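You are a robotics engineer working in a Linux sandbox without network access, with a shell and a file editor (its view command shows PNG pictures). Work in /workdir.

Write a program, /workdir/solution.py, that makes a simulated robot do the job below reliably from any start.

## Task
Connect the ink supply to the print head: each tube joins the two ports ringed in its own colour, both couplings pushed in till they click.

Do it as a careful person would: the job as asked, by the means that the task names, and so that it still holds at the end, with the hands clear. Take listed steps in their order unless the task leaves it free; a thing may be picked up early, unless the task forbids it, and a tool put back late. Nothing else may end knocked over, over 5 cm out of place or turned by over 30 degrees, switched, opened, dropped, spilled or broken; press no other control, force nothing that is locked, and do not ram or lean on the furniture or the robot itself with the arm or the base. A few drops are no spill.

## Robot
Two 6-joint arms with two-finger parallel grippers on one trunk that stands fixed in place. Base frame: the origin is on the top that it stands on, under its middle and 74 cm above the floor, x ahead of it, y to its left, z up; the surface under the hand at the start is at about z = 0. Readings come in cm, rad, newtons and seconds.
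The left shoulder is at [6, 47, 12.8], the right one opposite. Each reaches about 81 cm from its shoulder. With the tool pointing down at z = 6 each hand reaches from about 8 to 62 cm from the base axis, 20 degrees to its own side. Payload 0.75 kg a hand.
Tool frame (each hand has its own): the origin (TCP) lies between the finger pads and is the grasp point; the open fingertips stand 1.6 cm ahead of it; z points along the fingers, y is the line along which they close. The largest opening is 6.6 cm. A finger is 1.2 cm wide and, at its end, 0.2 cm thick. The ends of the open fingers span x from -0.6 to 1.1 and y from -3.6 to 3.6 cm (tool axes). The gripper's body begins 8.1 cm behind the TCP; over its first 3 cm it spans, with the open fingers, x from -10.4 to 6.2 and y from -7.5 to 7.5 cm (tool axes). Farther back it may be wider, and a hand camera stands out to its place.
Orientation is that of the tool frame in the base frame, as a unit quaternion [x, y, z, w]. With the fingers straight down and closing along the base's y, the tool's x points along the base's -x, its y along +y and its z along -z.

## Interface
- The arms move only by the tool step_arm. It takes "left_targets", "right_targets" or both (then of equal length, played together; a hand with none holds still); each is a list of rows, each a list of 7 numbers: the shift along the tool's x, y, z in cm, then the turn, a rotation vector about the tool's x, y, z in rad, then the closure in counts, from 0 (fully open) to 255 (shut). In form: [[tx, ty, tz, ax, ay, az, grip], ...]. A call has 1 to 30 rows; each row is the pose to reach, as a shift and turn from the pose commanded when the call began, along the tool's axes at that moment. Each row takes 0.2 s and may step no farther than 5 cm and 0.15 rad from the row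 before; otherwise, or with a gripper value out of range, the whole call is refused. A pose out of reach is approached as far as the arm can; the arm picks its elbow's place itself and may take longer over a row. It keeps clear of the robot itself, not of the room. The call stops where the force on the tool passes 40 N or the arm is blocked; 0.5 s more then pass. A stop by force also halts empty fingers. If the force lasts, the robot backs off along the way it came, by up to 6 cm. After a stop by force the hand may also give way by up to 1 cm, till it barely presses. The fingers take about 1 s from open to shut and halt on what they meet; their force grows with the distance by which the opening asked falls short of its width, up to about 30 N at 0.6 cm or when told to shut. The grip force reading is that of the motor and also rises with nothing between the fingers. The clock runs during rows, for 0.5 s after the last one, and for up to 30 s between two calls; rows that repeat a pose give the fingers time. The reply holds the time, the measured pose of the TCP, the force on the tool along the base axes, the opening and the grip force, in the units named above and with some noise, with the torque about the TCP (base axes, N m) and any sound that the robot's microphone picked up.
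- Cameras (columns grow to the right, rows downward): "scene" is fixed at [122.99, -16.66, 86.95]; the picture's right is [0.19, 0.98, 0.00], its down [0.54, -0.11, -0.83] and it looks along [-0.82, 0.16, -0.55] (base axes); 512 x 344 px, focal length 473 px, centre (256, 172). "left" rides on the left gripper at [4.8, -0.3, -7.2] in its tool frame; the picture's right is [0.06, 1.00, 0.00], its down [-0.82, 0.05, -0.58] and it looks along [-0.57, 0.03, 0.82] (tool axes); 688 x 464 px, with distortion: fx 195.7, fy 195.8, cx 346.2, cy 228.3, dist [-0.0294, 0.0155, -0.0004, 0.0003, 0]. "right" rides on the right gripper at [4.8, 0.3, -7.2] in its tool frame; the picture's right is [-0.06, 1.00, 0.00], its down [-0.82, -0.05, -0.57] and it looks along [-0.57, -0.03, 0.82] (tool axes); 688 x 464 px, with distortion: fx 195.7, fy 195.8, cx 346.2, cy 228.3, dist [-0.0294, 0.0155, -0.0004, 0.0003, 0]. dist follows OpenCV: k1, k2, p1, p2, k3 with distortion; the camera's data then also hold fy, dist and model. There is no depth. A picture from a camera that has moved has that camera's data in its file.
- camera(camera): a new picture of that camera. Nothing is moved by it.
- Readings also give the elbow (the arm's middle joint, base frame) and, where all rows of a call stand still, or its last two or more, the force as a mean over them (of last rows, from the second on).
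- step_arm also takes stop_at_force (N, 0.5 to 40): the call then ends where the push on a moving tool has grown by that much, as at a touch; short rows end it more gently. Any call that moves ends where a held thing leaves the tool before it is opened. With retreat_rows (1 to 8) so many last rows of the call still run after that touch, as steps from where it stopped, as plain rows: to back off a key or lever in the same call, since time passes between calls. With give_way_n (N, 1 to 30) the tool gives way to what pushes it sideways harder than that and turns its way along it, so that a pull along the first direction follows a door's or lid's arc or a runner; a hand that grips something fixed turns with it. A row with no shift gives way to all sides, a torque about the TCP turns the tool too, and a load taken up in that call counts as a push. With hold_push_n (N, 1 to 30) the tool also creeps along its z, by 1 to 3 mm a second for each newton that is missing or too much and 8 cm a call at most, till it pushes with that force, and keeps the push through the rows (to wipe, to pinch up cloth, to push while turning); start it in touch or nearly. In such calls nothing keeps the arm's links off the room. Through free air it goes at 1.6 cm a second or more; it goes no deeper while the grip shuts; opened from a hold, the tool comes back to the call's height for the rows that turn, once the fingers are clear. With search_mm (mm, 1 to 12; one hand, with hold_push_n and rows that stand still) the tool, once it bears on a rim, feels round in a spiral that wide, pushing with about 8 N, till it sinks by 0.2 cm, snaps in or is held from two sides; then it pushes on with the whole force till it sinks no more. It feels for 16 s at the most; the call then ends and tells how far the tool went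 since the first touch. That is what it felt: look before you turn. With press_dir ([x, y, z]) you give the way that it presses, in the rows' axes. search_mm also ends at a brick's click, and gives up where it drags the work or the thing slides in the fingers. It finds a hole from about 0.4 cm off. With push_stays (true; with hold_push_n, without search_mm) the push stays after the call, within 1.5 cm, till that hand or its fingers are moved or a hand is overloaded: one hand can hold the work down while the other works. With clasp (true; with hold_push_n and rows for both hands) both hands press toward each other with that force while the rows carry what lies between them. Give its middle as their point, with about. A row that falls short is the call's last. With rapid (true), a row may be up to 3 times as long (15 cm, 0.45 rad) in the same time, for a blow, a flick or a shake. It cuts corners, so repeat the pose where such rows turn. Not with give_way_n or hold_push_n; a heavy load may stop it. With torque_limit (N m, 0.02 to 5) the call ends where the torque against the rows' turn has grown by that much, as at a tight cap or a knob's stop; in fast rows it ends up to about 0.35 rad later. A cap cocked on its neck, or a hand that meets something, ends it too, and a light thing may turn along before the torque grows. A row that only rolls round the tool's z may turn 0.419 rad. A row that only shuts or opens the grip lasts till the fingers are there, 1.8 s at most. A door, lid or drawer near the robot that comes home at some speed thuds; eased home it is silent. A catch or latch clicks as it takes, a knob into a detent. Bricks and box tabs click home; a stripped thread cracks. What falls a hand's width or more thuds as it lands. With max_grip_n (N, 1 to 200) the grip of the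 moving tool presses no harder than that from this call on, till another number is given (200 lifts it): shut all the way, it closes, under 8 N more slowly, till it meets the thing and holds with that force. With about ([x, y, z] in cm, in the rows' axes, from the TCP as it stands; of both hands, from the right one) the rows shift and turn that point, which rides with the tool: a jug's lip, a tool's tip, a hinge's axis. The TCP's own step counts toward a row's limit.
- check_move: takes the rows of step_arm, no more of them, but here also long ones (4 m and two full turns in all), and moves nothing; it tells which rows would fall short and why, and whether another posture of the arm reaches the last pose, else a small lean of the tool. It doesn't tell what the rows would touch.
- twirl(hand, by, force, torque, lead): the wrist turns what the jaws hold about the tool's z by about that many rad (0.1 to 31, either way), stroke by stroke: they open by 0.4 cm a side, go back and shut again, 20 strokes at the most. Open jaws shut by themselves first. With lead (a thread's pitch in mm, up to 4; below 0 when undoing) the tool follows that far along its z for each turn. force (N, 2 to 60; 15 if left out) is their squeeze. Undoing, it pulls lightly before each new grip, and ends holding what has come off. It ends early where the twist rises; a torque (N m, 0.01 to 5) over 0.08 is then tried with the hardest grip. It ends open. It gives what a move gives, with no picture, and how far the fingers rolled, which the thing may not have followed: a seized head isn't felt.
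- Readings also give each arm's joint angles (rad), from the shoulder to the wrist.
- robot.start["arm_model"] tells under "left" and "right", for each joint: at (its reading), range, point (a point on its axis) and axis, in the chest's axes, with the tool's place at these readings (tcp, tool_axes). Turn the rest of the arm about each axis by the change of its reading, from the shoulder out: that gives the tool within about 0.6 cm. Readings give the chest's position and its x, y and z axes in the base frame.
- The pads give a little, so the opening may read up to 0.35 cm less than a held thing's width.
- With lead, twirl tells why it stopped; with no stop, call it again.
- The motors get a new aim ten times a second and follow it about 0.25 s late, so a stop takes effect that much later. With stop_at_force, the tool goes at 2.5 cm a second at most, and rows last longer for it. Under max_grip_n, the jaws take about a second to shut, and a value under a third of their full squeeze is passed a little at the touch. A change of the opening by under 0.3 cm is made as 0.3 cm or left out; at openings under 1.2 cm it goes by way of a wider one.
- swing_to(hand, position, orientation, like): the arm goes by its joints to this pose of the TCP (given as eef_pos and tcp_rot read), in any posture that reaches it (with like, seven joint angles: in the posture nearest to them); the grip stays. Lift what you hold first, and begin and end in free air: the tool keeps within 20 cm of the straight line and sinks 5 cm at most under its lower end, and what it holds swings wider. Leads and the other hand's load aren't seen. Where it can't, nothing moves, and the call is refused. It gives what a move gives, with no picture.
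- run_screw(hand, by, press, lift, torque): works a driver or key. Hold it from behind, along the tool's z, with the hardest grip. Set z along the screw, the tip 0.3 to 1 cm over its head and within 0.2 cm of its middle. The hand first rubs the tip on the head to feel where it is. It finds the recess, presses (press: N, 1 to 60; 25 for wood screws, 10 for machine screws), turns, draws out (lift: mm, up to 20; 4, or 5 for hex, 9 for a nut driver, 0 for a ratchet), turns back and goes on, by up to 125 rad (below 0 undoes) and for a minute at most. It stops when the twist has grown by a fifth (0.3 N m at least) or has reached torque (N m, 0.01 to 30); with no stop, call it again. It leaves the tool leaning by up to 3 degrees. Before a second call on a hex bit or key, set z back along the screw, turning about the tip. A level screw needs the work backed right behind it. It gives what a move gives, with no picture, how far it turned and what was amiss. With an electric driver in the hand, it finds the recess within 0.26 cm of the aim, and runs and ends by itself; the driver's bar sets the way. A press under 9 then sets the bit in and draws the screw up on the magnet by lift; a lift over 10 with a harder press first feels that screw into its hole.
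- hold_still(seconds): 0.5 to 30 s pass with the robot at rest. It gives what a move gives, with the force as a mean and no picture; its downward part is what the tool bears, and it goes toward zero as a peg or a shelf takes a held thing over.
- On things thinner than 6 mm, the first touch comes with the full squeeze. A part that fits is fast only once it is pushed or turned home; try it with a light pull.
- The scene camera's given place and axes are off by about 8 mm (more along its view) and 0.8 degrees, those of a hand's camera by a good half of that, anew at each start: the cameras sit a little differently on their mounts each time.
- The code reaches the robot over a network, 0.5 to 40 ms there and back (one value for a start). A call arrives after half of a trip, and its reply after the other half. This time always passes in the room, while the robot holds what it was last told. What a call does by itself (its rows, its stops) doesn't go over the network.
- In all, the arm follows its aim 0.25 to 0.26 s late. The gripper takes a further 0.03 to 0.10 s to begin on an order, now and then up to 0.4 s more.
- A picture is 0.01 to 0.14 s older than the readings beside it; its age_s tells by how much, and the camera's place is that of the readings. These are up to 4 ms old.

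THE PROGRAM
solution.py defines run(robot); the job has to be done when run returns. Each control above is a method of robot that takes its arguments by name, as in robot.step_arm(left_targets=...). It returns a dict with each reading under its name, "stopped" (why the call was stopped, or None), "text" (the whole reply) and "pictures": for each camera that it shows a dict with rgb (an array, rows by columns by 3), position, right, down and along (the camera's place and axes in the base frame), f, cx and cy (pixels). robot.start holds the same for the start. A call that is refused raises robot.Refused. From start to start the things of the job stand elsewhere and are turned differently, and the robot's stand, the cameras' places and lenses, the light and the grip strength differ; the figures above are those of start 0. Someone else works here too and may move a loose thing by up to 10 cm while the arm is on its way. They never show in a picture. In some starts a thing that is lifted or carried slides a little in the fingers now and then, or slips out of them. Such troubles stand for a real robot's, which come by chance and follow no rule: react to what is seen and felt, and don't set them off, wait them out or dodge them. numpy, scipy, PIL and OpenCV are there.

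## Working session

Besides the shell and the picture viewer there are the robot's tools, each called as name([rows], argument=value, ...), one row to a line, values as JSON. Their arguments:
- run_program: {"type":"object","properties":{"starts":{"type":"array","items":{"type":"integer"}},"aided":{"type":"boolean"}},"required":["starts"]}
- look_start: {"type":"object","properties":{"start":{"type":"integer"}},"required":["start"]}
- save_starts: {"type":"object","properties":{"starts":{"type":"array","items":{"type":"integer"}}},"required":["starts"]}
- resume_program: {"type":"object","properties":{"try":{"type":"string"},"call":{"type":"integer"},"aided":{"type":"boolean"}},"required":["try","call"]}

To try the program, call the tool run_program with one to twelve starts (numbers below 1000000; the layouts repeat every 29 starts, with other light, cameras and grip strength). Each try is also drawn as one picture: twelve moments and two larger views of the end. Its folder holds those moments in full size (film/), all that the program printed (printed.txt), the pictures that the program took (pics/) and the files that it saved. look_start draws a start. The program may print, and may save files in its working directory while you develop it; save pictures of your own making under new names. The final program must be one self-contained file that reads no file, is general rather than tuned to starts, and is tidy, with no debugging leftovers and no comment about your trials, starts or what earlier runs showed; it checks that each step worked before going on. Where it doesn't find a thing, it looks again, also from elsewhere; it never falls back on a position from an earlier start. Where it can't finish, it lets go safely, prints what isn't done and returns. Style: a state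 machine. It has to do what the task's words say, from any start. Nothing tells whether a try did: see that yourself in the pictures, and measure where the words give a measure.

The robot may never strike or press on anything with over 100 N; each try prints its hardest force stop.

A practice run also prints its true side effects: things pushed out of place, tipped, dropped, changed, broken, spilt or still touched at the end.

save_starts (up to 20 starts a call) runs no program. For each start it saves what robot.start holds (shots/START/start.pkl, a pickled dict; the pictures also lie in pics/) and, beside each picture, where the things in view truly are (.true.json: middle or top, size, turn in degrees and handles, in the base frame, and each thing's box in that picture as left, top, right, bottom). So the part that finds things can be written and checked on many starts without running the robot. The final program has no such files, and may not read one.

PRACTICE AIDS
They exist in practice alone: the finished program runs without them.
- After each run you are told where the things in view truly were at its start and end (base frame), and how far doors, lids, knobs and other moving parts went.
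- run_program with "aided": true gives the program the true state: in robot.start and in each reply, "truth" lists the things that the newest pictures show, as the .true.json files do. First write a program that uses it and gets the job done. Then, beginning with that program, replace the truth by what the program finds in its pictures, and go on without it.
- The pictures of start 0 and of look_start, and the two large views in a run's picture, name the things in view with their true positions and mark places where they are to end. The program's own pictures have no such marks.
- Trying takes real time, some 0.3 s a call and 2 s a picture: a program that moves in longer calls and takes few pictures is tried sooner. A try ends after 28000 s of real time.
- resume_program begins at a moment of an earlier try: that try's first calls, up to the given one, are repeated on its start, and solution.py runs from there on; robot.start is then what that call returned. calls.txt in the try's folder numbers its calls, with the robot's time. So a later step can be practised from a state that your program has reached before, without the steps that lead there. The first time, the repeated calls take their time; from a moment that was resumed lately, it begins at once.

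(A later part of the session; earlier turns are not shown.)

run_program(starts=[5,34,63,92], aided=true)

```text
start 5: the program ran to its end; ended at 104 s after 92 calls; force stops 0; side effects: il white tube a is still touched; picture: runs/016_start5/film.png
truly, at the start (base frame, cm): yellow ink tube middle [40.2, 4.8, 0.3]; yellow coupling middle [42.0, -21.4, 0.7], turned -175.0 degrees; yellow coupling middle [38.6, 31.0, 0.7], turned 2.0 degrees; black ink tube middle [37.5, -4.5, 0.4]; black coupling middle [34.5, -30.6, 0.7], turned -5.0 degrees; black coupling middle [40.4, 21.6, 0.7], turned 128.0 degrees; green ink tube middle [33.2, 5.0, 0.3]; green coupling middle [33.9, -21.2, 0.7], turned -177.0 degrees; green coupling middle [36.1, 30.9, 0.7], turned 165.0 degrees; pink ink tube middle [37.6, -2.5, 0.4]; pink coupling middle [41.8, -28.4, 0.7], turned 5.0 degrees; pink coupling middle [35.3, 23.5, 0.7], turned 176.0 degrees; white ink tube middle [30.1, 16.8, 0.3]; white coupling middle [31.9, -9.2, 0.7], turned 14.0 degrees; white coupling middle [31.8, 42.9, 0.7], turned -5.0 degrees; blue ink tube middle [26.5, 7.8, 0.3]
truly, at the end (base frame, cm): yellow ink tube middle [40.2, 4.8, 0.3]; yellow coupling middle [42.0, -21.4, 0.7], turned -175.0 degrees; yellow coupling middle [38.6, 31.0, 0.7], turned 2.0 degrees; black ink tube middle [37.6, -4.5, 0.4]; black coupling middle [34.5, -30.6, 0.7], turned 175.0 degrees; black coupling middle [40.4, 21.6, 0.7], turned 133.0 degrees; green ink tube middle [33.2, 4.7, 0.3]; green coupling middle [34.2, -21.5, 0.7], turned 3.0 degrees; green coupling middle [35.9, 30.7, 0.7], turned 167.0 degrees; pink ink tube middle [37.6, -2.5, 0.4]; pink coupling middle [41.8, -28.4,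 0.7], turned 5.0 degrees; pink coupling middle [35.3, 23.5, 0.7], turned 176.0 degrees; white ink tube middle [29.8, 9.0, 0.6]; white coupling middle [17.9, -9.8, 3.6], turned 152.0 degrees; white coupling middle [31.7, 34.7, 0.7], turned 1.0 degrees; blue ink tube middle [26.5, 7.8, 0.3]
calls 92 sim 104.4 real 194 cpu 2

start 34: the program ran to its end; ended at 109 s after 98 calls; force stops 0; side effects: il white tube a is still touched; picture: runs/016_start34/film.png
truly, at the start (base frame, cm): yellow ink tube middle [40.2, 4.8, 0.3]; yellow coupling middle [42.0, -21.4, 0.7], turned -175.0 degrees; yellow coupling middle [38.6, 31.0, 0.7], turned 2.0 degrees; black ink tube middle [37.5, -4.5, 0.4]; black coupling middle [34.5, -30.6, 0.7], turned -5.0 degrees; black coupling middle [40.4, 21.6, 0.7], turned 128.0 degrees; green ink tube middle [33.2, 5.0, 0.3]; green coupling middle [33.9, -21.2, 0.7], turned -177.0 degrees; green coupling middle [36.1, 30.9, 0.7], turned 165.0 degrees; pink ink tube middle [37.6, -2.5, 0.4]; pink coupling middle [41.8, -28.4, 0.7], turned 5.0 degrees; pink coupling middle [35.3, 23.5, 0.7], turned 176.0 degrees; white ink tube middle [30.1, 16.8, 0.3]; white coupling middle [31.9, -9.2, 0.7], turned 14.0 degrees; white coupling middle [31.8, 42.9, 0.7], turned -5.0 degrees; blue ink tube middle [26.5, 7.8, 0.3]
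truly, at the end (base frame, cm): yellow ink tube middle [40.2, 4.8, 0.3]; yellow coupling middle [42.0, -21.4, 0.7], turned -175.0 degrees; yellow coupling middle [38.6, 31.0, 0.7], turned 2.0 degrees; black ink tube middle [37.5, -4.5, 0.4]; black coupling middle [34.5, -30.6, 0.7], turned 177.0 degrees; black coupling middle [40.5, 21.6, 0.7], turned 115.0 degrees; green ink tube middle [33.0, 4.8, 0.3]; green coupling middle [34.0, -21.4, 0.7], turned -176.0 degrees; green coupling middle [36.0, 30.7, 0.7], turned 167.0 degrees; pink ink tube middle [37.6, -2.5, 0.4]; pink coupling middle [41.8, -28.4, 0.7], turned 5.0 degrees; pink coupling middle [35.3, 23.5, 0.7], turned 176.0 degrees; white ink tube middle [29.8, 8.6, 0.8]; white coupling middle [18.2, -10.1, 3.6], turned -105.0 degrees; white coupling middle [31.7, 34.3, 0.7], turned 0.0 degrees; blue ink tube middle [26.5, 7.8, 0.3]
calls 98 sim 108.9 real 188 cpu 2

start 63: the program ran to its end; ended at 109 s after 97 calls; force stops 0; side effects: il white tube a is still touched; picture: runs/016_start63/film.png
truly, at the start (base frame, cm): yellow ink tube middle [40.2, 4.8, 0.3]; yellow coupling middle [42.0, -21.4, 0.7], turned -175.0 degrees; yellow coupling middle [38.6, 31.0, 0.7], turned 2.0 degrees; black ink tube middle [37.5, -4.5, 0.4]; black coupling middle [34.5, -30.6, 0.7], turned -5.0 degrees; black coupling middle [40.4, 21.6, 0.7], turned 128.0 degrees; green ink tube middle [33.2, 5.0, 0.3]; green coupling middle [33.9, -21.2, 0.7], turned -177.0 degrees; green coupling middle [36.1, 30.9, 0.7], turned 165.0 degrees; pink ink tube middle [37.6, -2.5, 0.4]; pink coupling middle [41.8, -28.4, 0.7], turned 5.0 degrees; pink coupling middle [35.3, 23.5, 0.7], turned 176.0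 degrees; white ink tube middle [30.1, 16.8, 0.3]; white coupling middle [31.9, -9.2, 0.7], turned 14.0 degrees; white coupling middle [31.8, 42.9, 0.7], turned -5.0 degrees; blue ink tube middle [26.5, 7.8, 0.3]
truly, at the end (base frame, cm): yellow ink tube middle [40.2, 4.8, 0.3]; yellow coupling middle [42.0, -21.4, 0.7], turned -175.0 degrees; yellow coupling middle [38.6, 31.0, 0.7], turned 2.0 degrees; black ink tube middle [37.5, -4.5, 0.4]; black coupling middle [34.5, -30.6, 0.7], turned 175.0 degrees; black coupling middle [40.4, 21.6, 0.7], turned 146.0 degrees; green ink tube middle [30.2, 4.7, 0.3]; green coupling middle [31.9, -20.4, 0.7], turned 25.0 degrees; green coupling middle [35.6, 30.2, 0.7], turned -14.0 degrees; pink ink tube middle [37.6, -2.5, 0.4]; pink coupling middle [41.8, -28.4, 0.7], turned 5.0 degrees; pink coupling middle [35.4, 23.5, 0.7], turned 176.0 degrees; white ink tube middle [29.9, 8.7, 0.9]; white coupling middle [17.7, -9.8, 3.8], turned -117.0 degrees; white coupling middle [31.6, 34.3, 0.7], turned -177.0 degrees; blue ink tube middle [26.5, 7.8, 0.3]
calls 97 sim 108.5 real 207 cpu 2

start 92: the program ran to its end; ended at 108 s after 95 calls; force stops 0; side effects: il white tube a is still touched; picture: runs/016_start92/film.png
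truly, at the start (base frame, cm): yellow ink tube middle [40.2, 4.8, 0.3]; yellow coupling middle [42.0, -21.4, 0.7], turned -175.0 degrees; yellow coupling middle [38.6, 31.0, 0.7], turned 2.0 degrees; black ink tube middle [37.5, -4.5, 0.4]; black coupling middle [34.5, -30.6, 0.7], turned -5.0 degrees; black coupling middle [40.4, 21.6, 0.7], turned 128.0 degrees; green ink tube middle [33.2, 5.0, 0.3]; green coupling middle [33.9, -21.2, 0.7], turned -177.0 degrees; green coupling middle [36.1, 30.9, 0.7], turned 165.0 degrees; pink ink tube middle [37.6, -2.5, 0.4]; pink coupling middle [41.8, -28.4, 0.7], turned 5.0 degrees; pink coupling middle [35.3, 23.5, 0.7], turned 176.0 degrees; white ink tube middle [30.1, 16.8, 0.3]; white coupling middle [31.9, -9.2, 0.7], turned 14.0 degrees; white coupling middle [31.8, 42.9, 0.7], turned -5.0 degrees; blue ink tube middle [26.5, 7.8, 0.3]
truly, at the end (base frame, cm): yellow ink tube middle [40.2, 4.8, 0.3]; yellow coupling middle [42.0, -21.4, 0.7], turned -175.0 degrees; yellow coupling middle [38.6, 31.0, 0.7], turned 2.0 degrees; black ink tube middle [37.5, -4.5, 0.4]; black coupling middle [34.5, -30.6, 0.7], turned 178.0 degrees; black coupling middle [40.4, 21.6, 0.7], turned 132.0 degrees; green ink tube middle [29.6, 3.9, 0.4]; green coupling middle [30.1, -21.2, 0.7], turned -177.0 degrees; green coupling middle [35.3, 29.4, 0.7], turned -11.0 degrees; pink ink tube middle [37.6, -2.5, 0.4]; pink coupling middle [41.8, -28.4, 0.7], turned 5.0 degrees; pink coupling middle [35.3, 23.5, 0.7], turned 176.0 degrees; white ink tube middle [29.2, 9.4, 1.2]; white coupling middle [17.5, -9.8, 4.0], turned -93.0 degrees; white coupling middle [31.6, 35.2, 0.7], turned -2.0 degrees; blue ink tube middle [26.5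, 7.7, 0.3]
calls 95 sim 107.9 real 211 cpu 2
```

```bash
cd /workdir && for s in 5 34; do echo == $s; cut -c1-220 runs/016_start$s/notes.txt | grep -v STATE; done
```

```text
== 5
[3 4] row [2.67, 0.25] 0.38 4.50 ['black', 'blue', 'pink', 'yellow', 'white', 'green']
[17 22] calib right 8 [ 0.04  0.07 -0.4  -1.59 -1.52  0.33] [-0.01  0.21 -0.03] [ 16.94 -16.76  -0.  ] 0.66
[19 23] found [33.03 -9.52  4.99]
[21 28] close [33.1  -9.46  4.99] [0.07 0.06 0.  ] [0.2]
[23 31] touch [-0.13  0.13  0.33] stopped in row 3 (right hand): the force on the tool changed by as muc [2.2, 5.6, 1.3]
[25 32] took 0.33 1.25 32.90
[26 32] edge -0.15 18.87
[26 32] held [-0.27 -0.    0.98] [ 0.82 -0.    0.58] T ([31.9, -9.2, 0.7], 89) [31.4 -7.2  0.8]
[30 40] edge 0.10 2.57
[30 40] sight [ 0.05  0.06 -0.08] 0.10 -1.55 [-0.16  0.22] T ([19.7, -9.9, 3.9], 90) [21.7 -9.9  3.9]
[32 42] near [0. 0.] | -0.44 [-0.   -0.03] [-0.08 -0.05 -0.28] [8.5, 11.1, -4.2]   T [18.6, -9.8, 3.7] tilt 90 yaw -77.0 ft [2.9, 4.4] end [20.6 -9.8  3.7]
[33 43]   at0 | -0.09 [ 0.01 -0.03] [ 0.07 -0.19 -0.2 ] [7.3, 9.8, -3.0]   T [18.2, -9.8, 3.6] tilt 90 yaw -74.0 ft [2.9, 4.4] end [20.3 -9.8  3.6]
[34 44]   F 2 | -0.04 [ 0.02 -0.04] [ 0.08 -0.19 -0.19] [10.3, 8.9, -3.8]   T [18.2, -9.8, 3.6] tilt 90 yaw -73.0 ft [2.9, 4.4] end [20.2 -9.8  3.6]
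[35 45]   F 4 | -0.04 [-0.02 -0.03] [-0.16 -0.3  -0.6 ] [12.9, 11.6, -6.7]   T [18.2, -9.8, 3.7] tilt 89 yaw -74.0 ft [2.9, 4.4] end [20.2 -9.8  3.7]
[36 46]   F 6 | -0.06 [-0.04 -0.03] [-0.16 -0.3  -0.6 ] [17.3, 11.3, -5.8]   T [18.2, -9.8, 3.7] tilt 89 yaw -72.0 ft [2.9, 4.4] end [20.2 -9.8  3.7]
[40 51] near [0.2 0. ] | -0.24 [ 0.2  -0.04] [-0.11  0.06 -0.03] [6.8, 8.8, -4.2]   T [18.4, -9.6, 3.6] tilt 90 yaw -81.0 ft [2.9, 4.4] end [20.4 -9.6  3.6]
[41 52]   at0 | -0.04 [ 0.21 -0.  ] [-0.11  0.06 -0.03] [8.1, 10.9, -4.1]   T [18.2, -9.6, 3.7] tilt 90 yaw -81.0 ft [2.9, 4.4] end [20.3 -9.6  3.7]
[42 53]   F 2 | -0.03 [0.2 0. ] [-0.1  -0.05 -0.39] [10.0, 11.6, -4.4]   T [18.2, -9.6, 3.7] tilt 90 yaw -78.0 ft [3.0, 4.4] end [20.3 -9.6  3.7]
[43 54]   F 4 | 0.03 [0.09 0.16] [-0.06 -0.19 -0.28] [12.0, 8.9, -3.4]   T [18.1, -9.7, 3.9] tilt 90 yaw -74.0 ft [3.1, 4.6] end [20.2 -9.7  3.9]
[44 55]   F 6 | 0.05 [0.07 0.18] [-0.06 -0.19 -0.28] [12.2, 8.7, -1.6]   T [18.1, -9.7, 3.9] tilt 90 yaw -75.0 ft [3.1, 4.6] end [20.2 -9.7  3.9]
[47 58] near [0.  0.2] | -0.46 [-0.01  0.16] [-0.03  0.16  0.3 ] [7.7, 11.1, -3.6]   T [18.6, -9.8, 3.8] tilt 93 yaw -166.0 ft [3.0, 4.7] end [20.7 -9.7  3.7]
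[48 59]   at0 | -0.04 [-0.03  0.18] [ 0.1   0.06 -0.09] [8.6, 10.3, -4.1]   T [18.2, -9.8, 3.8] tilt 94 yaw -168.0 ft [3.0, 4.7] end [20.2 -9.8  3.7]
[49 60]   F 2 | 0.10 [0.04 0.19] [ 0.23 -0.3  -0.49] [5.7, 6.1, -5.0]   T [18.0, -9.8, 3.9] tilt 94 yaw -169.0 ft [3.0, 4.7] end [20.1 -9.8  3.7]
[50 61]   F 4 | 0.16 [-0.01  0.2 ] [ 0.09 -0.3  -0.56] [8.6, 6.0, -5.2]   T [18.0, -9.8, 3.9] tilt 94 yaw -167.0 ft [3.0, 4.7] end [20.1 -9.8  3.7]
[51 62]   F 6 | 0.25 [-0.02  0.19] [ 0.1  -0.41 -0.56] [14.7, 11.3, -5.8]   T [17.9, -9.8, 3.9] tilt 94 yaw -167.0 ft [3.0, 4.7] end [20.  -9.8  3.7]
[54 66] near [-0.2  0. ] | -0.30 [-0.2   0.05] [-0.02  0.27 -0.05] [5.0, 7.2, -4.7]   T [18.5, -10.0, 3.7] tilt 94 yaw -166.0 ft [2.8, 4.5] end [ 20.5 -10.    3.5]
[55 67]   at0 | -0.00 [-0.14 -0.01] [-0.22  0.06  0.02] [7.3, 10.4, -3.6]   T [18.1, -9.9, 3.7] tilt 94 yaw -164.0 ft [2.8, 4.5] end [20.2 -9.9  3.5]
[56 68]   F 2 | 0.07 [-0.09  0.09] [-0.11 -0.05 -0.02] [10.7, 10.4, -1.1]   T [18.1, -9.9, 3.7] tilt 94 yaw -165.0 ft [2.9, 4.6] end [20.2 -9.9  3.6]
[57 69]   F 4 | 0.16 [-0.02  0.14] [ 0.16 -0.19 -0.34] [13.1, 13.9, -3.7]   T [18.0, -9.8, 3.8] tilt 95 yaw -166.0 ft [2.9, 4.7] end [20.1 -9.8  3.6]
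[58 70]   F 6 | 0.26 [-0.02  0.13] [ 0.35 -0.3  -0.52] [13.2, 10.7, -5.6]   T [17.9, -9.8, 3.8] tilt 95 yaw -168.0 ft [2.9, 4.7] end [20.  -9.8  3.6]
[61 73] near [ 0.  -0.2] | -0.41 [-0.01 -0.25] [ 0.05  0.17 -0.19] [7.9, 10.7, -3.4]   T [18.6, -9.8, 3.4] tilt 96 yaw -165.0 ft [2.5, 4.3] end [20.6 -9.8  3.2]
[62 74]   at0 | -0.02 [-0.05 -0.28] [-0.1  -0.3  -0.01] [8.1, 9.3, -3.9]   T [18.2, -9.9, 3.4] tilt 95 yaw -167.0 ft [2.5, 4.3] end [20.2 -9.9  3.2]
[63 75]   F 2 | -0.02 [-0.07 -0.27] [-0.17 -0.3  -0.23] [5.9, 3.0, -4.8]   T [18.2, -9.9, 3.4] tilt 95 yaw -167.0 ft [2.5, 4.3] end [20.2 -9.9  3.2]
[64 76]   F 4 | -0.02 [-0.08 -0.27] [ 0.04 -0.3  -0.29] [8.0, 3.1, -6.4]   T [18.2, -9.9, 3.4] tilt 95 yaw -169.0 ft [2.5, 4.3] end [20.2 -9.9  3.2]
[65 77]   F 6 | -0.00 [-0.12 -0.26] [ 0.04 -0.3  -0.29] [17.2, 10.4, -4.1]   T [18.2, -9.9, 3.4] tilt 95 yaw -169.0 ft [2.5, 4.3] end [20.2 -9.9  3.2]
[68 81] near [0.33 0.  ] | -0.44 [ 0.3  -0.01] [-0.01  0.06 -0.07] [7.8, 9.8, -4.3]   T [18.6, -9.5, 3.6] tilt 96 yaw -169.0 ft [2.7, 4.5] end [20.7 -9.5  3.4]
[69 82]   at0 | -0.01 [ 0.3  -0.09] [ 0.11 -0.05 -0.09] [8.2, 10.6, -3.7]   T [18.2, -9.5, 3.6] tilt 95 yaw -170.0 ft [2.6, 4.5] end [20.2 -9.5  3.3]
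[70 83]   F 2 | 0.04 [ 0.14 -0.03] [-0.25  0.17 -0.1 ] [4.2, 2.3, -3.9]   T [18.1, -9.6, 3.6] tilt 96 yaw -166.0 ft [2.7, 4.6] end [20.2 -9.7  3.4]
[71 84]   F 4 | 0.05 [ 0.13 -0.02] [-0.25  0.06 -0.1 ] [9.6, 4.0, -2.8]   T [18.1, -9.6, 3.6] tilt 96 yaw -167.0 ft [2.7, 4.6] end [20.2 -9.7  3.4]
[72 85]   F 6 | 0.24 [0.02 0.02] [-0.43  0.17  0.44] [9.4, -0.9, -3.1]   T [17.9, -9.7, 3.6] tilt 99 yaw -178.0 ft [2.6, 4.7] end [20.  -9.7  3.3]
[76 89] near [ 0.   -0.33] | -0.33 [-0.12 -0.4 ] [ 0.06  0.06 -0.18] [7.4, 10.1, -3.6]   T [18.5, -9.9, 3.2] tilt 99 yaw 168.0 ft [2.1, 4.3] end [20.5 -9.9  2.9]
[77 90]   at0 | -0.09 [-0.06 -0.37] [-0.18 -0.19  0.14] [6.5, 8.1, -3.3]   T [18.2, -9.8, 3.3] tilt 99 yaw 169.0 ft [2.2, 4.3] end [20.2 -9.9  2.9]
[78 91]   F 2 | -0.02 [-0.09 -0.37] [-0.11 -0.19 -0.  ] [11.1, 11.8, -4.7]   T [18.1, -9.8, 3.3] tilt 99 yaw 168.0 ft [2.2, 4.3] end [20.2 -9.9  2.9]
[79 92]   F 4 | -0.01 [-0.09 -0.37] [-0.1 -0.3 -0. ] [12.3, 9.8, -5.3]   T [18.1, -9.8, 3.3] tilt 99 yaw 168.0 ft [2.2, 4.3] end [20.2 -9.9  2.9]
[80 93]   F 6 | 0.03 [-0.11 -0.36] [-0.1 -0.3 -0. ] [11.8, 5.0, -5.4]   T [18.1, -9.9, 3.3] tilt 99 yaw 170.0 ft [2.2, 4.3] end [20.2 -9.9  2.9]
[83 97] near [0. 0.] | -0.49 [ 0.04 -0.03] [-0.06 -0.05  0.19] [7.7, 10.6, -3.6]   T [18.6, -9.8, 3.6] tilt 99 yaw 156.0 ft [2.5, 4.7] end [20.7 -9.8  3.2]
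[84 98]   at0 | -0.02 [ 0.03 -0.06] [-0.04  0.06  0.2 ] [8.0, 9.8, -3.2]   T [18.2, -9.8, 3.5] tilt 99 yaw 156.0 ft [2.5, 4.6] end [20.2 -9.8  3.2]
[85 99]   F 2 | 0.08 [ 0.02 -0.01] [-0.1  -0.05 -0.02] [10.1, 8.2, -3.5]   T [18.0, -9.8, 3.6] tilt 101 yaw 157.0 ft [2.4, 4.7] end [20.1 -9.8  3.1]
[86 100]   F 4 | 0.25 [-0.01 -0.01] [ 0.02 -0.3  -0.05] [12.5, 11.5, -3.9]   T [17.9, -9.8, 3.6] tilt 101 yaw 154.0 ft [2.4, 4.8] end [19.9 -9.8  3.2]
[87 101]   F 6 | 0.28 [-0.03  0.  ] [-0.05 -0.3  -0.27] [15.2, 11.2, -4.3]   T [17.9, -9.8, 3.6] tilt 101 yaw 154.0 ft [2.4, 4.8] end [19.9 -9.8  3.2]
[88 102]   F 8 | 0.29 [-0.03  0.  ] [-0.15 -0.3  -0.6 ] [14.4, 6.7, -8.2]   T [17.9, -9.8, 3.6] tilt 101 yaw 154.0 ft [2.4, 4.8] end [19.9 -9.8  3.2]
[89 102]   F 10 | 0.29 [-0.03  0.01] [-0.15 -0.3  -0.6 ] [17.8, 8.5, -9.3]   T [17.9, -9.8, 3.6] tilt 101 yaw 154.0 ft [2.4, 4.8] end [19.9 -9.8  3.2]
[90 103]   F 12 | 0.30 [-0.04  0.01] [-0.15 -0.3  -0.6 ] [22.7, 9.7, -7.0]   T [17.9, -9.8, 3.6] tilt 101 yaw 153.0 ft [2.4, 4.8] end [19.9 -9.8  3.2]
[91 104]   F 14 | 0.31 [-0.06  0.01] [-0.33 -0.3  -0.78] [25.0, 11.0, -6.6]   T [17.9, -9.8, 3.6] tilt 101 yaw 152.0 ft [2.4, 4.8] end [19.9 -9.8  3.2]
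== 34
[3 4] row [1.81, 0.24] 0.54 4.50 ['black', 'blue', 'pink', 'yellow', 'white', 'green']
[17 22] calib right 8 [ 0.09 -0.02 -0.2  -1.51 -1.53  0.56] [-0.41 -0.08 -0.09] [ 16.83 -16.73  -0.01] 0.74
[21 25] found [32.89 -9.56  4.97]
[23 30] close [32.77 -9.65  4.96] [-0.13 -0.09 -0.01] [0.16]
[25 32] touch [-0.14  0.17  0.34] stopped in row 4 (right hand): the force on the tool changed by as muc [-2.0, -4.2, 0.4]
[27 34] took 0.34 1.25 32.80
[28 34] edge -0.17 12.55
[28 34] held [-0.22  0.    1.01] [0.82 0.   0.58] T ([31.7, -9.3, 0.7], 90) [31.2 -7.3  0.7]
[32 41] edge -0.60 3.67
[32 41] sight [-0.04 -0.05 -0.19] -0.60 -2.23 [0.02 0.06] T ([19.6, -9.8, 3.6], 91) [21.7 -9.9  3.6]
[35 45] near [0. 0.] | -0.79 [-0.07  0.03] [-0.05 -0.19 -0.8 ] [7.1, 8.2, -6.4]   T [18.2, -9.9, 3.6] tilt 91 yaw -98.0 ft [2.8, 4.4] end [ 20.2 -10.    3.5]
[36 46]   at0 | -0.79 [-0.06  0.04] [ 0.25 -0.66 -1.01] [6.6, 5.4, -4.7]   T [18.2, -9.9, 3.6] tilt 90 yaw -95.0 ft [2.8, 4.4] end [ 20.2 -10.    3.5]
[37 47]   F 2 | -0.78 [-0.07  0.04] [ 0.25 -0.66 -1.01] [10.2, 5.9, -3.4]   T [18.2, -9.9, 3.6] tilt 90 yaw -95.0 ft [2.8, 4.4] end [ 20.2 -10.    3.5]
[38 48]   F 4 | -0.78 [-0.1   0.03] [ 0.32 -0.8  -1.15] [15.5, 10.3, -3.8]   T [18.2, -9.9, 3.6] tilt 90 yaw -94.0 ft [2.8, 4.4] end [ 20.2 -10.    3.5]
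[39 49]   F 6 | -0.80 [-0.14  0.02] [ 0.15 -0.8  -1.34] [18.1, 9.3, -5.6]   T [18.2, -9.9, 3.6] tilt 90 yaw -94.0 ft [2.8, 4.4] end [ 20.2 -10.    3.6]
[43 53] near [0.2 0. ] | -0.79 [ 0.13 -0.07] [ 0.02 -0.19 -0.58] [10.2, 12.1, -3.8]   T [18.2, -9.7, 3.5] tilt 91 yaw -98.0 ft [2.7, 4.3] end [20.2 -9.7  3.4]
[44 54]   at0 | -0.78 [ 0.12 -0.06] [-0.18 -0.3  -1.24] [8.6, 8.2, -3.6]   T [18.2, -9.7, 3.5] tilt 91 yaw -97.0 ft [2.7, 4.3] end [20.2 -9.8  3.4]
[45 55]   F 2 | -0.78 [ 0.1  -0.06] [-0.18 -0.44 -1.24] [14.8, 10.7, -4.9]   T [18.2, -9.7, 3.5] tilt 91 yaw -96.0 ft [2.7, 4.3] end [20.2 -9.8  3.4]
[46 56]   F 4 | -0.79 [ 0.08 -0.05] [-0.1  -0.55 -1.38] [16.8, 12.2, -5.7]   T [18.2, -9.7, 3.5] tilt 90 yaw -96.0 ft [2.7, 4.3] end [20.2 -9.8  3.5]
[47 57]   F 6 | -0.78 [ 0.06 -0.04] [-0.02 -0.77 -1.53] [20.4, 11.4, -5.4]   T [18.2, -9.7, 3.5] tilt 90 yaw -94.0 ft [2.7, 4.3] end [20.2 -9.8  3.5]
[51 62] near [0.  0.2] | -0.78 [0.01 0.36] [ 0.16 -0.19 -0.88] [3.6, 2.2, 3.7]   T [18.2, -9.8, 3.9] tilt 93 yaw -117.0 ft [3.0, 4.8] end [20.2 -9.9  3.7]
[52 63]   at0 | -0.71 [-0.01  0.35] [ 0.49 -0.19 -1.34] [11.5, 12.3, -2.6]   T [18.1, -9.8, 3.9] tilt 93 yaw -117.0 ft [3.0, 4.8] end [20.2 -9.9  3.7]
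[53 64]   F 2 | -0.62 [-0.    0.35] [ 0.5  -0.3  -1.34] [14.5, 13.1, -3.0]   T [18.0, -9.8, 3.9] tilt 93 yaw -116.0 ft [3.0, 4.8] end [20.1 -9.9  3.8]
[54 64]   F 4 | -0.51 [-0.    0.34] [ 0.26 -0.44 -1.38] [11.4, 6.9, -6.3]   T [17.9, -9.8, 3.9] tilt 93 yaw -116.0 ft [3.0, 4.8] end [20.  -9.9  3.8]
[55 65]   F 6 | -0.35 [-0.02  0.35] [ 0.22 -0.3  -1.13] [15.6, 9.7, -4.5]   T [17.7, -9.8, 3.9] tilt 93 yaw -115.0 ft [3.0, 4.8] end [19.8 -9.9  3.8]
[59 70] near [-0.2  0. ] | -0.77 [-0.36 -0.09] [-0.03 -0.19 -0.68] [11.5, 11.2, -4.0]   T [18.2, -10.2, 3.4] tilt 93 yaw -115.0 ft [2.5, 4.4] end [ 20.2 -10.2   3.3]
[60 71]   at0 | -0.78 [-0.36 -0.08] [ 0.12 -0.3  -0.96] [10.5, 8.6, -3.3]   T [18.2, -10.2, 3.5] tilt 93 yaw -115.0 ft [2.6, 4.4] end [ 20.2 -10.2   3.3]
[61 72]   F 2 | -0.78 [-0.38 -0.08] [-0.02 -0.3  -1.04] [8.1, 3.6, -5.9]   T [18.2, -10.2, 3.5] tilt 93 yaw -114.0 ft [2.6, 4.4] end [ 20.2 -10.3   3.3]
[62 73]   F 4 | -0.78 [-0.4  -0.06] [-0.05 -0.3  -1.15] [11.1, 5.2, -6.1]   T [18.2, -10.2, 3.5] tilt 93 yaw -114.0 ft [2.6, 4.4] end [ 20.2 -10.3   3.3]
[63 74]   F 6 | -0.78 [-0.42 -0.06] [ 0.14 -0.55 -1.32] [20.6, 12.0, -5.7]   T [18.2, -10.2, 3.5] tilt 93 yaw -113.0 ft [2.6, 4.4] end [ 20.2 -10.3   3.4]
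[66 77] near [ 0.  -0.2] | -0.77 [-0.03 -0.23] [ 0.08 -0.08 -0.35] [9.9, 11.6, -4.2]   T [18.2, -9.9, 3.3] tilt 93 yaw -115.0 ft [2.4, 4.2] end [20.2 -9.9  3.2]
[67 78]   at0 | -0.77 [-0.07 -0.22] [ 0.06 -0.3  -0.82] [11.2, 11.1, -4.6]   T [18.2, -9.9, 3.3] tilt 93 yaw -115.0 ft [2.4, 4.2] end [ 20.2 -10.    3.2]
[68 79]   F 2 | -0.74 [-0.09 -0.23] [ 0.18 -0.55 -1.22] [10.5, 7.9, -5.2]   T [18.2, -9.9, 3.3] tilt 93 yaw -113.0 ft [2.4, 4.2] end [ 20.2 -10.    3.2]
[69 80]   F 4 | -0.74 [-0.1  -0.23] [ 0.18 -0.55 -1.22] [17.1, 10.0, -4.5]   T [18.2, -9.9, 3.3] tilt 93 yaw -113.0 ft [2.4, 4.2] end [ 20.2 -10.    3.2]
[70 81]   F 6 | -0.74 [-0.12 -0.23] [ 0.   -0.55 -1.4 ] [16.6, 6.9, -6.4]   T [18.2, -9.9, 3.3] tilt 93 yaw -113.0 ft [2.4, 4.2] end [ 20.2 -10.    3.2]
[73 84] near [0.33 0.  ] | -0.78 [ 0.27 -0.06] [-0.16 -0.34 -0.41] [10.8, 11.6, -3.9]   T [18.2, -9.6, 3.5] tilt 93 yaw -113.0 ft [2.6, 4.4] end [20.2 -9.6  3.4]
[74 86]   at0 | -0.78 [ 0.26 -0.05] [-0.07 -0.55 -0.92] [12.1, 11.4, -3.4]   T [18.2, -9.6, 3.5] tilt 93 yaw -112.0 ft [2.6, 4.4] end [20.2 -9.6  3.4]
[75 86]   F 2 | -0.76 [ 0.21 -0.03] [ 0.05 -0.8  -1.31] [10.0, 4.8, -5.9]   T [18.2, -9.6, 3.5] tilt 93 yaw -112.0 ft [2.6, 4.4] end [20.2 -9.7  3.4]
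[76 88]   F 4 | -0.76 [ 0.18 -0.04] [ 0.05 -0.8  -1.31] [15.2, 9.3, -5.8]   T [18.2, -9.6, 3.5] tilt 93 yaw -112.0 ft [2.6, 4.4] end [20.2 -9.7  3.4]
[77 88]   F 6 | -0.76 [ 0.16 -0.02] [-0.1  -0.66 -1.39] [14.7, 4.7, -7.8]   T [18.2, -9.6, 3.5] tilt 93 yaw -111.0 ft [2.6, 4.4] end [20.2 -9.7  3.4]
[81 93] near [ 0.   -0.33] | -0.75 [-0.13 -0.35] [-0.13 -0.3  -0.64] [10.4, 10.5, -5.0]   T [18.2, -10.0, 3.2] tilt 93 yaw -113.0 ft [2.3, 4.1] end [ 20.2 -10.    3. ]
[82 94]   at0 | -0.75 [-0.15 -0.34] [-0.11 -0.55 -1.  ] [11.3, 9.1, -5.4]   T [18.2, -10.0, 3.2] tilt 93 yaw -112.0 ft [2.3, 4.1] end [ 20.2 -10.1   3.1]
[83 95]   F 2 | -0.73 [-0.18 -0.33] [-0.04 -0.66 -1.14] [7.6, 3.2, -6.9]   T [18.1, -10.0, 3.2] tilt 93 yaw -111.0 ft [2.3, 4.1] end [ 20.2 -10.1   3.1]
[84 96]   F 4 | -0.72 [-0.2  -0.33] [-0.04 -0.66 -1.14] [15.0, 7.3, -4.5]   T [18.1, -10.0, 3.2] tilt 93 yaw -111.0 ft [2.3, 4.1] end [ 20.2 -10.1   3.1]
[85 97]   F 6 | -0.71 [-0.21 -0.32] [-0.1  -0.66 -1.36] [17.5, 8.7, -6.2]   T [18.1, -10.0, 3.2] tilt 93 yaw -111.0 ft [2.3, 4.1] end [ 20.2 -10.1   3.1]
[89 101] near [0. 0.] | -0.77 [-0.19  0.01] [ 0.12 -0.3  -0.61] [11.6, 9.0, -2.7]   T [18.2, -10.0, 3.5] tilt 93 yaw -113.0 ft [2.6, 4.4] end [ 20.2 -10.1   3.4]
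[90 102]   at0 | -0.77 [-0.22  0.02] [-0.23 -0.19 -0.98] [8.8, 5.9, -2.9]   T [18.2, -10.1, 3.6] tilt 93 yaw -113.0 ft [2.7, 4.5] end [ 20.2 -10.1   3.4]
[91 103]   F 2 | -0.77 [-0.22  0.02] [-0.12 -0.3  -1.02] [14.4, 9.3, -2.7]   T [18.2, -10.1, 3.6] tilt 93 yaw -113.0 ft [2.7, 4.5] end [ 20.2 -10.1   3.4]
[92 104]   F 4 | -0.77 [-0.24  0.03] [-0.08 -0.3  -1.27] [18.1, 9.3, -3.5]   T [18.2, -10.1, 3.6] tilt 93 yaw -113.0 ft [2.7, 4.5] end [ 20.2 -10.2   3.4]
[93 105]   F 6 | -0.77 [-0.25  0.02] [-0.11 -0.55 -1.38] [15.7, 5.1, -4.8]   T [18.2, -10.1, 3.6] tilt 93 yaw -112.0 ft [2.7, 4.5] end [ 20.2 -10.2   3.4]
[94 106]   F 8 | -0.78 [-0.28  0.02] [-0.22 -0.55 -1.34] [16.7, 3.7, -5.9]   T [18.2, -10.1, 3.6] tilt 93 yaw -111.0 ft [2.7, 4.5] end [ 20.2 -10.2   3.4]
[95 107]   F 10 | -0.77 [-0.3   0.03] [-0.28 -0.55 -1.56] [21.5, 5.2, -6.6]   T [18.2, -10.1, 3.6] tilt 93 yaw -110.0 ft [2.7, 4.5] end [ 20.2 -10.2   3.5]
[96 108]   F 12 | -0.77 [-0.32  0.03] [-0.14 -0.55 -1.48] [26.4, 9.7, -5.3]   T [18.2, -10.1, 3.6] tilt 93 yaw -110.0 ft [2.7, 4.5] end [ 20.2 -10.2   3.5]
[97 109]   F 14 | -0.72 [-0.39  0.06] [-0.39 -0.55 -1.53] [24.7, 4.3, -6.7]   T [18.2, -10.1, 3.6] tilt 92 yaw -105.0 ft [2.8, 4.5] end [ 20.2 -10.3   3.5]
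```

```bash
cd /workdir && for s in 63 92; do echo == $s; cut -c1-220 runs/016_start$s/notes.txt | grep -v STATE | grep -v -E "F 2 |F 4 " | sed -E 's/\[[-0-9. ]+\] \[[-0-9., ]+\]   T/ T/; s/yaw [-0-9.]+ ft \[[^]]*\]//'; done
```

```text
== 63
[3 4] row [1.9, 0.37] 0.36 4.50 ['black', 'blue', 'pink', 'yellow', 'white', 'green']
[17 22] calib right 8 [ 0.03  0.23 -0.62 -1.67 -1.55  0.25] [-0.39 -0.73  0.97] [ 17.13 -16.69  -0.  ] 0.80
[21 25] found [33.12 -9.55  4.96]
[23 30] close [33.29 -9.52  4.96] [0.17 0.03 0.  ] [0.17]
[25 33] touch [-0.14 -0.05  0.04] stopped in row 7 (right hand): the force on the tool changed by as muc [-5.5, -11.3, 0.3]
[27 35] took 0.04 1.27 32.90
[28 35] edge -0.12 10.61
[28 35] held [-0.3  -0.    0.96] [ 0.82 -0.    0.58] T ([32.0, -9.2, 0.8], 90) [31.5 -7.2  0.8]
[32 42] edge -0.15 4.88
[32 42] sight [-0.11 -0.01 -0.18] -0.15 -1.76 [0.12 0.02] T ([19.8, -9.7, 4.0], 90) [21.9 -9.7  3.9]
[35 45] near [0. 0.] | -0.30 [ 0.02 -0.05]  T [18.3, -9.8, 3.9] tilt 91  end [20.4 -9.9  3.9]
[36 46]   at0 | -0.12 [0.09 0.02]  T [18.2, -9.8, 4.0] tilt 90  end [20.3 -9.8  3.9]
[39 49]   F 6 | 0.14 [0.06 0.04]  T [17.9, -9.8, 4.0] tilt 91  end [20.  -9.8  4. ]
[43 54] near [0.2 0. ] | -0.21 [ 0.2  -0.13]  T [18.3, -9.7, 3.8] tilt 90  end [20.3 -9.7  3.8]
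[44 55]   at0 | -0.13 [0.11 0.01]  T [18.2, -9.7, 4.0] tilt 92  end [20.3 -9.8  3.8]
[47 58]   F 6 | 0.15 [0.08 0.  ]  T [17.9, -9.8, 3.9] tilt 93  end [20.  -9.8  3.8]
[50 61] near [0.  0.2] | -0.29 [-0.05  0.17]  T [18.4, -9.9, 4.1] tilt 93  end [20.4 -9.9  4. ]
[51 62]   at0 | -0.04 [-0.09  0.12]  T [18.1, -9.9, 4.1] tilt 93  end [20.2 -9.9  3.9]
[54 65]   F 6 | -0.10 [0.04 0.02]  T [18.2, -9.8, 4.0] tilt 92  end [20.3 -9.9  3.9]
[57 68] near [-0.2  0. ] | -0.45 [-0.24  0.01]  T [18.5, -10.1, 3.9] tilt 92  end [ 20.6 -10.1   3.8]
[58 69]   at0 | -0.08 [-0.16 -0.09]  T [18.1, -10.0, 3.8] tilt 92  end [ 20.2 -10.    3.8]
[61 72]   F 6 | -0.06 [-0.2  -0.02]  T [18.1, -10.0, 3.9] tilt 92  end [ 20.2 -10.1   3.8]
[65 77] near [ 0.  -0.2] | -0.22 [ 0.01 -0.28]  T [18.3, -9.9, 3.6] tilt 92  end [20.4 -9.9  3.5]
[66 78]   at0 | -0.09 [-0.09 -0.2 ]  T [18.1, -9.9, 3.7] tilt 92  end [ 20.2 -10.    3.6]
[69 80]   F 6 | 0.15 [ 0.07 -0.04]  T [17.9, -9.8, 3.9] tilt 93  end [20.  -9.9  3.8]
[72 84] near [0.33 0.  ] | -0.53 [ 0.28 -0.01]  T [18.6, -9.6, 3.9] tilt 96  end [20.6 -9.6  3.7]
[73 85]   at0 | -0.09 [ 0.16 -0.07]  T [18.2, -9.7, 3.8] tilt 95  end [20.2 -9.7  3.6]
[76 88]   F 6 | 0.17 [ 0.06 -0.08]  T [17.9, -9.8, 3.8] tilt 95  end [20.  -9.8  3.6]
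[80 92] near [ 0.   -0.33] | -0.24 [-0.12 -0.38]  T [18.3, -10.0, 3.5] tilt 95  end [ 20.4 -10.    3.3]
[81 94]   at0 | -0.09 [-0.06 -0.37]  T [18.2, -9.9, 3.5] tilt 95  end [20.2 -9.9  3.3]
[84 96]   F 6 | -0.07 [-0.09 -0.34]  T [18.1, -9.9, 3.6] tilt 95  end [20.2 -9.9  3.4]
[88 101] near [0. 0.] | -0.30 [-0.19 -0.04]  T [18.4, -10.0, 3.8] tilt 96  end [ 20.5 -10.1   3.6]
[89 102]   at0 | -0.11 [ 0.09 -0.07]  T [18.2, -9.8, 3.8] tilt 96  end [20.3 -9.8  3.6]
[92 105]   F 6 | 0.19 [ 0.05 -0.09]  T [17.9, -9.8, 3.8] tilt 96  end [20.  -9.8  3.6]
[93 106]   F 8 | 0.20 [ 0.03 -0.09]  T [17.9, -9.8, 3.8] tilt 96  end [20.  -9.8  3.6]
[94 107]   F 10 | 0.34 [ 0.02 -0.1 ]  T [17.7, -9.8, 3.8] tilt 96  end [19.8 -9.8  3.6]
[95 108]   F 12 | 0.37 [ 0.02 -0.1 ]  T [17.7, -9.8, 3.8] tilt 96  end [19.8 -9.8  3.6]
[96 108]   F 14 | 0.44 [-0.01 -0.08]  T [17.7, -9.8, 3.8] tilt 96  end [19.7 -9.8  3.6]
== 92
[3 4] row [1.99, 0.28] 0.26 4.50 ['black', 'blue', 'pink', 'yellow', 'white', 'green']
[17 22] calib right 8 [ 0.03  0.01 -0.53 -1.67 -1.61  0.34] [-0.12 -0.27  0.18] [ 17.1  -16.68  -0.  ] 0.82
[21 26] found [33.22 -9.52  4.97]
[23 30] close [33.31 -9.39  4.97] [0.1  0.13 0.  ] [0.19]
[25 33] touch [-0.11 -0.1   0.08] stopped in row 6 (right hand): the force on the tool changed by as muc [-1.9, -4.9, -0.3]
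[27 35] took 0.08 1.27 33.10
[28 35] edge -0.20 11.70
[28 35] held [-0.49 -0.    0.83] [ 0.81 -0.    0.58] T ([31.9, -9.2, 0.8], 90) [31.4 -7.2  0.8]
[32 42] edge 0.00 1.66
[32 42] sight [ 0.01  0.07 -0.01] 0.00 -1.52 [-0.08 -0.16] T ([19.6, -9.8, 3.9], 91) [21.7 -9.8  3.8]
[34 45] near [0. 0.] | -0.45 [0.02 0.02]  T [18.5, -9.8, 4.1] tilt 91  end [20.6 -9.8  4. ]
[35 46]   at0 | -0.11 [-0.    0.02]  T [18.2, -9.8, 4.1] tilt 90  end [20.3 -9.8  4. ]
[38 49]   F 6 | 0.17 [-0.02 -0.04]  T [17.9, -9.8, 4.0] tilt 90  end [20.  -9.8  4. ]
[41 52] near [0.2 0. ] | -0.44 [0.21 0.03]  T [18.5, -9.6, 4.1] tilt 90  end [20.6 -9.6  4.1]
[42 53]   at0 | -0.02 [ 0.18 -0.02]  T [18.1, -9.6, 4.0] tilt 90  end [20.2 -9.6  4. ]
[45 56]   F 6 | 0.18 [ 0.01 -0.04]  T [17.9, -9.7, 4.0] tilt 90  end [20.  -9.7  4. ]
[49 61] near [0.  0.2] | -0.22 [-0.02  0.21]  T [18.3, -9.8, 4.3] tilt 90  end [20.4 -9.8  4.2]
[50 62]   at0 | -0.05 [-0.07  0.18]  T [18.1, -9.8, 4.2] tilt 90  end [20.2 -9.8  4.2]
[53 65]   F 6 | -0.04 [-0.1   0.17]  T [18.1, -9.9, 4.2] tilt 90  end [20.2 -9.9  4.2]
[57 69] near [-0.2  0. ] | -0.27 [-0.21 -0.02]  T [18.4, -10.0, 4.0] tilt 90  end [ 20.4 -10.    4. ]
[58 70]   at0 | -0.09 [-0.31 -0.06]  T [18.2, -10.1, 4.0] tilt 90  end [ 20.2 -10.1   4. ]
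[61 73]   F 6 | -0.09 [-0.32 -0.02]  T [18.2, -10.1, 4.0] tilt 89  end [ 20.2 -10.1   4. ]
[64 77] near [ 0.  -0.2] | -0.50 [ 0.05 -0.16]  T [18.6, -9.7, 3.9] tilt 90  end [20.7 -9.7  3.9]
[65 78]   at0 | -0.10 [ 0.03 -0.13]  T [18.2, -9.8, 3.9] tilt 91  end [20.3 -9.8  3.9]
[68 81]   F 6 | 0.19 [-0.  -0.1]  T [17.9, -9.8, 4.0] tilt 90  end [20.  -9.8  4. ]
[71 84] near [0.33 0.  ] | -0.42 [ 0.31 -0.04]  T [18.5, -9.4, 4.0] tilt 91  end [20.6 -9.5  4. ]
[72 85]   at0 | -0.07 [0.34 0.02]  T [18.2, -9.4, 4.1] tilt 91  end [20.2 -9.4  4. ]
[75 88]   F 6 | -0.04 [0.22 0.02]  T [18.1, -9.5, 4.1] tilt 90  end [20.2 -9.6  4.1]
[78 92] near [ 0.   -0.33] | -0.49 [ 0.01 -0.29]  T [18.6, -9.8, 3.8] tilt 91  end [20.6 -9.8  3.7]
[79 93]   at0 | -0.05 [ 0.08 -0.33]  T [18.1, -9.7, 3.7] tilt 90  end [20.2 -9.7  3.7]
[82 96]   F 6 | 0.20 [-0.01 -0.16]  T [17.9, -9.7, 3.9] tilt 93  end [20.  -9.7  3.8]
[86 100] near [0. 0.] | -0.15 [ 0.09 -0.04]  T [18.3, -9.7, 4.0] tilt 93  end [20.3 -9.7  3.9]
[87 101]   at0 | -0.06 [-0.05  0.01]  T [18.2, -9.8, 4.0] tilt 91  end [20.3 -9.8  4. ]
[90 104]   F 6 | 0.21 [-0.02 -0.06]  T [17.9, -9.8, 4.0] tilt 90  end [20.  -9.8  4. ]
[91 105]   F 8 | 0.40 [-0.06 -0.08]  T [17.7, -9.8, 4.0] tilt 90  end [19.8 -9.8  4. ]
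[92 106]   F 10 | 0.45 [-0.04 -0.05]  T [17.7, -9.8, 4.0] tilt 90  end [19.7 -9.8  4. ]
[93 107]   F 12 | 0.59 [-0.06 -0.09]  T [17.5, -9.8, 4.0] tilt 90  end [19.6 -9.8  4. ]
[94 108]   F 14 | 0.59 [-0.07 -0.09]  T [17.5, -9.8, 4.0] tilt 90  end [19.6 -9.8  4. ]
```

```bash
cd /workdir && grep -v STATE runs/016_start63/notes.txt | sed -n '9,24p;44,52p' | sed -E 's/yaw [-0-9.]+ ft \[[^]]*\]//'; echo;  grep -v STATE runs/016_start92/notes.txt | sed -n '9,18p;44,52p' | sed -E 's/yaw [-0-9.]+ ft \[[^]]*\]//'; ls runs/016_start92/pics | tail -3
```

```text
[32 42] edge -0.15 4.88
[32 42] sight [-0.11 -0.01 -0.18] -0.15 -1.76 [0.12 0.02] T ([19.8, -9.7, 4.0], 90) [21.9 -9.7  3.9]
[35 45] near [0. 0.] | -0.30 [ 0.02 -0.05] [-0.09  0.04 -0.19] [6.3, 8.6, -4.2]   T [18.3, -9.8, 3.9] tilt 91  end [20.4 -9.9  3.9]
[36 46]   at0 | -0.12 [0.09 0.02] [-0.   -0.11 -0.33] [7.0, 11.3, -3.6]   T [18.2, -9.8, 4.0] tilt 90  end [20.3 -9.8  3.9]
[37 47]   F 2 | -0.02 [0.11 0.01] [ 0.14  0.04 -0.25] [9.3, 7.5, -5.0]   T [18.1, -9.8, 4.0] tilt 91  end [20.1 -9.8  4. ]
[38 48]   F 4 | 0.06 [0.08 0.03] [ 0.   -0.11 -0.33] [9.4, 7.7, -6.1]   T [18.0, -9.8, 4.0] tilt 90  end [20.1 -9.8  4. ]
[39 49]   F 6 | 0.14 [0.06 0.04] [-0.21  0.04 -0.26] [13.6, 8.6, -7.8]   T [17.9, -9.8, 4.0] tilt 91  end [20.  -9.8  4. ]
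[43 54] near [0.2 0. ] | -0.21 [ 0.2  -0.13] [-0.15 -0.11 -0.05] [7.2, 9.2, -3.2]   T [18.3, -9.7, 3.8] tilt 90  end [20.3 -9.7  3.8]
[44 55]   at0 | -0.13 [0.11 0.01] [ 0.17 -0.22 -0.14] [5.7, 8.9, -2.3]   T [18.2, -9.7, 4.0] tilt 92  end [20.3 -9.8  3.8]
[45 56]   F 2 | 0.01 [ 0.09 -0.03] [-0.1  -0.21 -0.3 ] [9.3, 9.5, -4.0]   T [18.1, -9.8, 3.9] tilt 92  end [20.1 -9.8  3.8]
[46 56]   F 4 | 0.09 [ 0.09 -0.03] [-0.07 -0.11 -0.18] [10.8, 9.5, -5.3]   T [18.0, -9.8, 3.9] tilt 93  end [20.1 -9.8  3.8]
[47 58]   F 6 | 0.15 [0.08 0.  ] [-0.38 -0.11 -0.45] [10.0, 3.9, -9.1]   T [17.9, -9.8, 3.9] tilt 93  end [20.  -9.8  3.8]
[50 61] near [0.  0.2] | -0.29 [-0.05  0.17] [ 0.08  0.14 -0.01] [7.9, 9.3, -4.2]   T [18.4, -9.9, 4.1] tilt 93  end [20.4 -9.9  4. ]
[51 62]   at0 | -0.04 [-0.09  0.12] [-0.01 -0.11  0.03] [9.0, 10.6, -4.3]   T [18.1, -9.9, 4.1] tilt 93  end [20.2 -9.9  3.9]
[52 63]   F 2 | -0.00 [-0.04  0.07] [ 0.06 -0.11 -0.11] [10.1, 10.6, -5.1]   T [18.1, -9.9, 4.0] tilt 93  end [20.1 -9.9  3.9]
[53 64]   F 4 | -0.12 [0.06 0.02] [-0.02 -0.32 -0.8 ] [7.4, 3.9, -8.6]   T [18.2, -9.8, 4.0] tilt 92  end [20.3 -9.9  3.9]
[83 95]   F 4 | -0.08 [-0.07 -0.36] [-0.   -0.21 -0.31] [14.3, 11.6, -4.6]   T [18.2, -9.9, 3.6] tilt 95  end [20.2 -9.9  3.3]
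[84 96]   F 6 | -0.07 [-0.09 -0.34] [-0.11 -0.21 -0.28] [12.6, 6.6, -4.6]   T [18.1, -9.9, 3.6] tilt 95  end [20.2 -9.9  3.4]
[88 101] near [0. 0.] | -0.30 [-0.19 -0.04] [0.08 0.03 0.01] [7.3, 9.3, -4.5]   T [18.4, -10.0, 3.8] tilt 96  end [ 20.5 -10.1   3.6]
[89 102]   at0 | -0.11 [ 0.09 -0.07] [-0.   -0.22 -0.33] [3.6, 4.3, -4.7]   T [18.2, -9.8, 3.8] tilt 96  end [20.3 -9.8  3.6]
[90 103]   F 2 | -0.08 [ 0.07 -0.1 ] [ 0.   -0.22 -0.32] [12.5, 12.0, -5.0]   T [18.2, -9.8, 3.8] tilt 95  end [20.2 -9.8  3.6]
[91 104]   F 4 | 0.17 [ 0.05 -0.1 ] [-0.06 -0.21 -0.18] [9.2, 5.8, -5.6]   T [17.9, -9.8, 3.8] tilt 96  end [20.  -9.8  3.6]
[92 105]   F 6 | 0.19 [ 0.05 -0.09] [-0.38 -0.21 -0.44] [14.8, 9.6, -6.7]   T [17.9, -9.8, 3.8] tilt 96  end [20.  -9.8  3.6]
[93 106]   F 8 | 0.20 [ 0.03 -0.09] [-0.41 -0.21 -0.55] [14.0, 7.4, -10.0]   T [17.9, -9.8, 3.8] tilt 96  end [20.  -9.8  3.6]
[94 107]   F 10 | 0.34 [ 0.02 -0.1 ] [-0.45 -0.1  -0.3 ] [18.0, 10.5, -9.2]   T [17.7, -9.8, 3.8] tilt 96  end [19.8 -9.8  3.6]

[32 42] edge 0.00 1.66
[32 42] sight [ 0.01  0.07 -0.01] 0.00 -1.52 [-0.08 -0.16] T ([19.6, -9.8, 3.9], 91) [21.7 -9.8  3.8]
[34 45] near [0. 0.] | -0.45 [0.02 0.02] [-0.13  0.06 -0.28] [7.8, 10.3, -3.4]   T [18.5, -9.8, 4.1] tilt 91  end [20.6 -9.8  4. ]
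[35 46]   at0 | -0.11 [-0.    0.02] [ 0.02  0.07 -0.2 ] [7.3, 11.2, -3.8]   T [18.2, -9.8, 4.1] tilt 90  end [20.3 -9.8  4. ]
[36 47]   F 2 | -0.08 [-0.01 -0.03] [-0.08 -0.04 -0.53] [8.4, 10.0, -6.3]   T [18.2, -9.8, 4.0] tilt 90  end [20.2 -9.8  4. ]
[37 48]   F 4 | 0.08 [-0.01 -0.06] [-0.18 -0.04 -0.49] [10.8, 6.9, -6.7]   T [18.0, -9.8, 4.0] tilt 90  end [20.1 -9.8  4. ]
[38 49]   F 6 | 0.17 [-0.02 -0.04] [-0.25 -0.04 -0.35] [11.4, 6.0, -8.3]   T [17.9, -9.8, 4.0] tilt 90  end [20.  -9.8  4. ]
[41 52] near [0.2 0. ] | -0.44 [0.21 0.03] [-0.17  0.06 -0.04] [7.9, 9.6, -2.7]   T [18.5, -9.6, 4.1] tilt 90  end [20.6 -9.6  4.1]
[42 53]   at0 | -0.02 [ 0.18 -0.02] [-0.09  0.17  0.19] [8.1, 10.4, -4.2]   T [18.1, -9.6, 4.0] tilt 90  end [20.2 -9.6  4. ]
[43 54]   F 2 | -0.10 [ 0.02 -0.04] [-0.23  0.06  0.12] [7.5, 5.0, -6.3]   T [18.2, -9.7, 4.0] tilt 90  end [20.3 -9.7  4. ]
[81 95]   F 4 | 0.11 [ 0.01 -0.16] [ 0.24 -0.04  0.11] [10.1, 7.1, -3.2]   T [18.0, -9.7, 3.9] tilt 93  end [20.1 -9.7  3.8]
[82 96]   F 6 | 0.20 [-0.01 -0.16] [ 0.03 -0.04  0.18] [13.8, 7.8, -1.4]   T [17.9, -9.7, 3.9] tilt 93  end [20.  -9.7  3.8]
[86 100] near [0. 0.] | -0.15 [ 0.09 -0.04] [ 0.06 -0.3  -0.09] [7.5, 9.7, -4.5]   T [18.3, -9.7, 4.0] tilt 93  end [20.3 -9.7  3.9]
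[87 101]   at0 | -0.06 [-0.05  0.01] [ 0.02  0.07 -0.2 ] [6.1, 9.2, -4.9]   T [18.2, -9.8, 4.0] tilt 91  end [20.3 -9.8  4. ]
[88 102]   F 2 | -0.06 [-0.02 -0.02] [-0.   -0.19 -0.31] [7.8, 8.1, -6.6]   T [18.2, -9.8, 4.0] tilt 90  end [20.3 -9.8  4. ]
[89 103]   F 4 | -0.06 [-0.03 -0.02] [-0.18 -0.19 -0.49] [11.8, 8.4, -6.1]   T [18.2, -9.8, 4.0] tilt 90  end [20.3 -9.8  4. ]
[90 104]   F 6 | 0.21 [-0.02 -0.06] [-0.15 -0.04 -0.02] [9.1, 4.5, -7.3]   T [17.9, -9.8, 4.0] tilt 90  end [20.  -9.8  4. ]
[91 105]   F 8 | 0.40 [-0.06 -0.08] [-0.07 -0.04 -0.15] [13.7, 4.6, -6.1]   T [17.7, -9.8, 4.0] tilt 90  end [19.8 -9.8  4. ]
[92 106]   F 10 | 0.45 [-0.04 -0.05] [-0.24  0.07 -0.34] [21.0, 11.1, -6.9]   T [17.7, -9.8, 4.0] tilt 90  end [19.7 -9.8  4. ]
038_right.png
113_right.json
113_right.png
```

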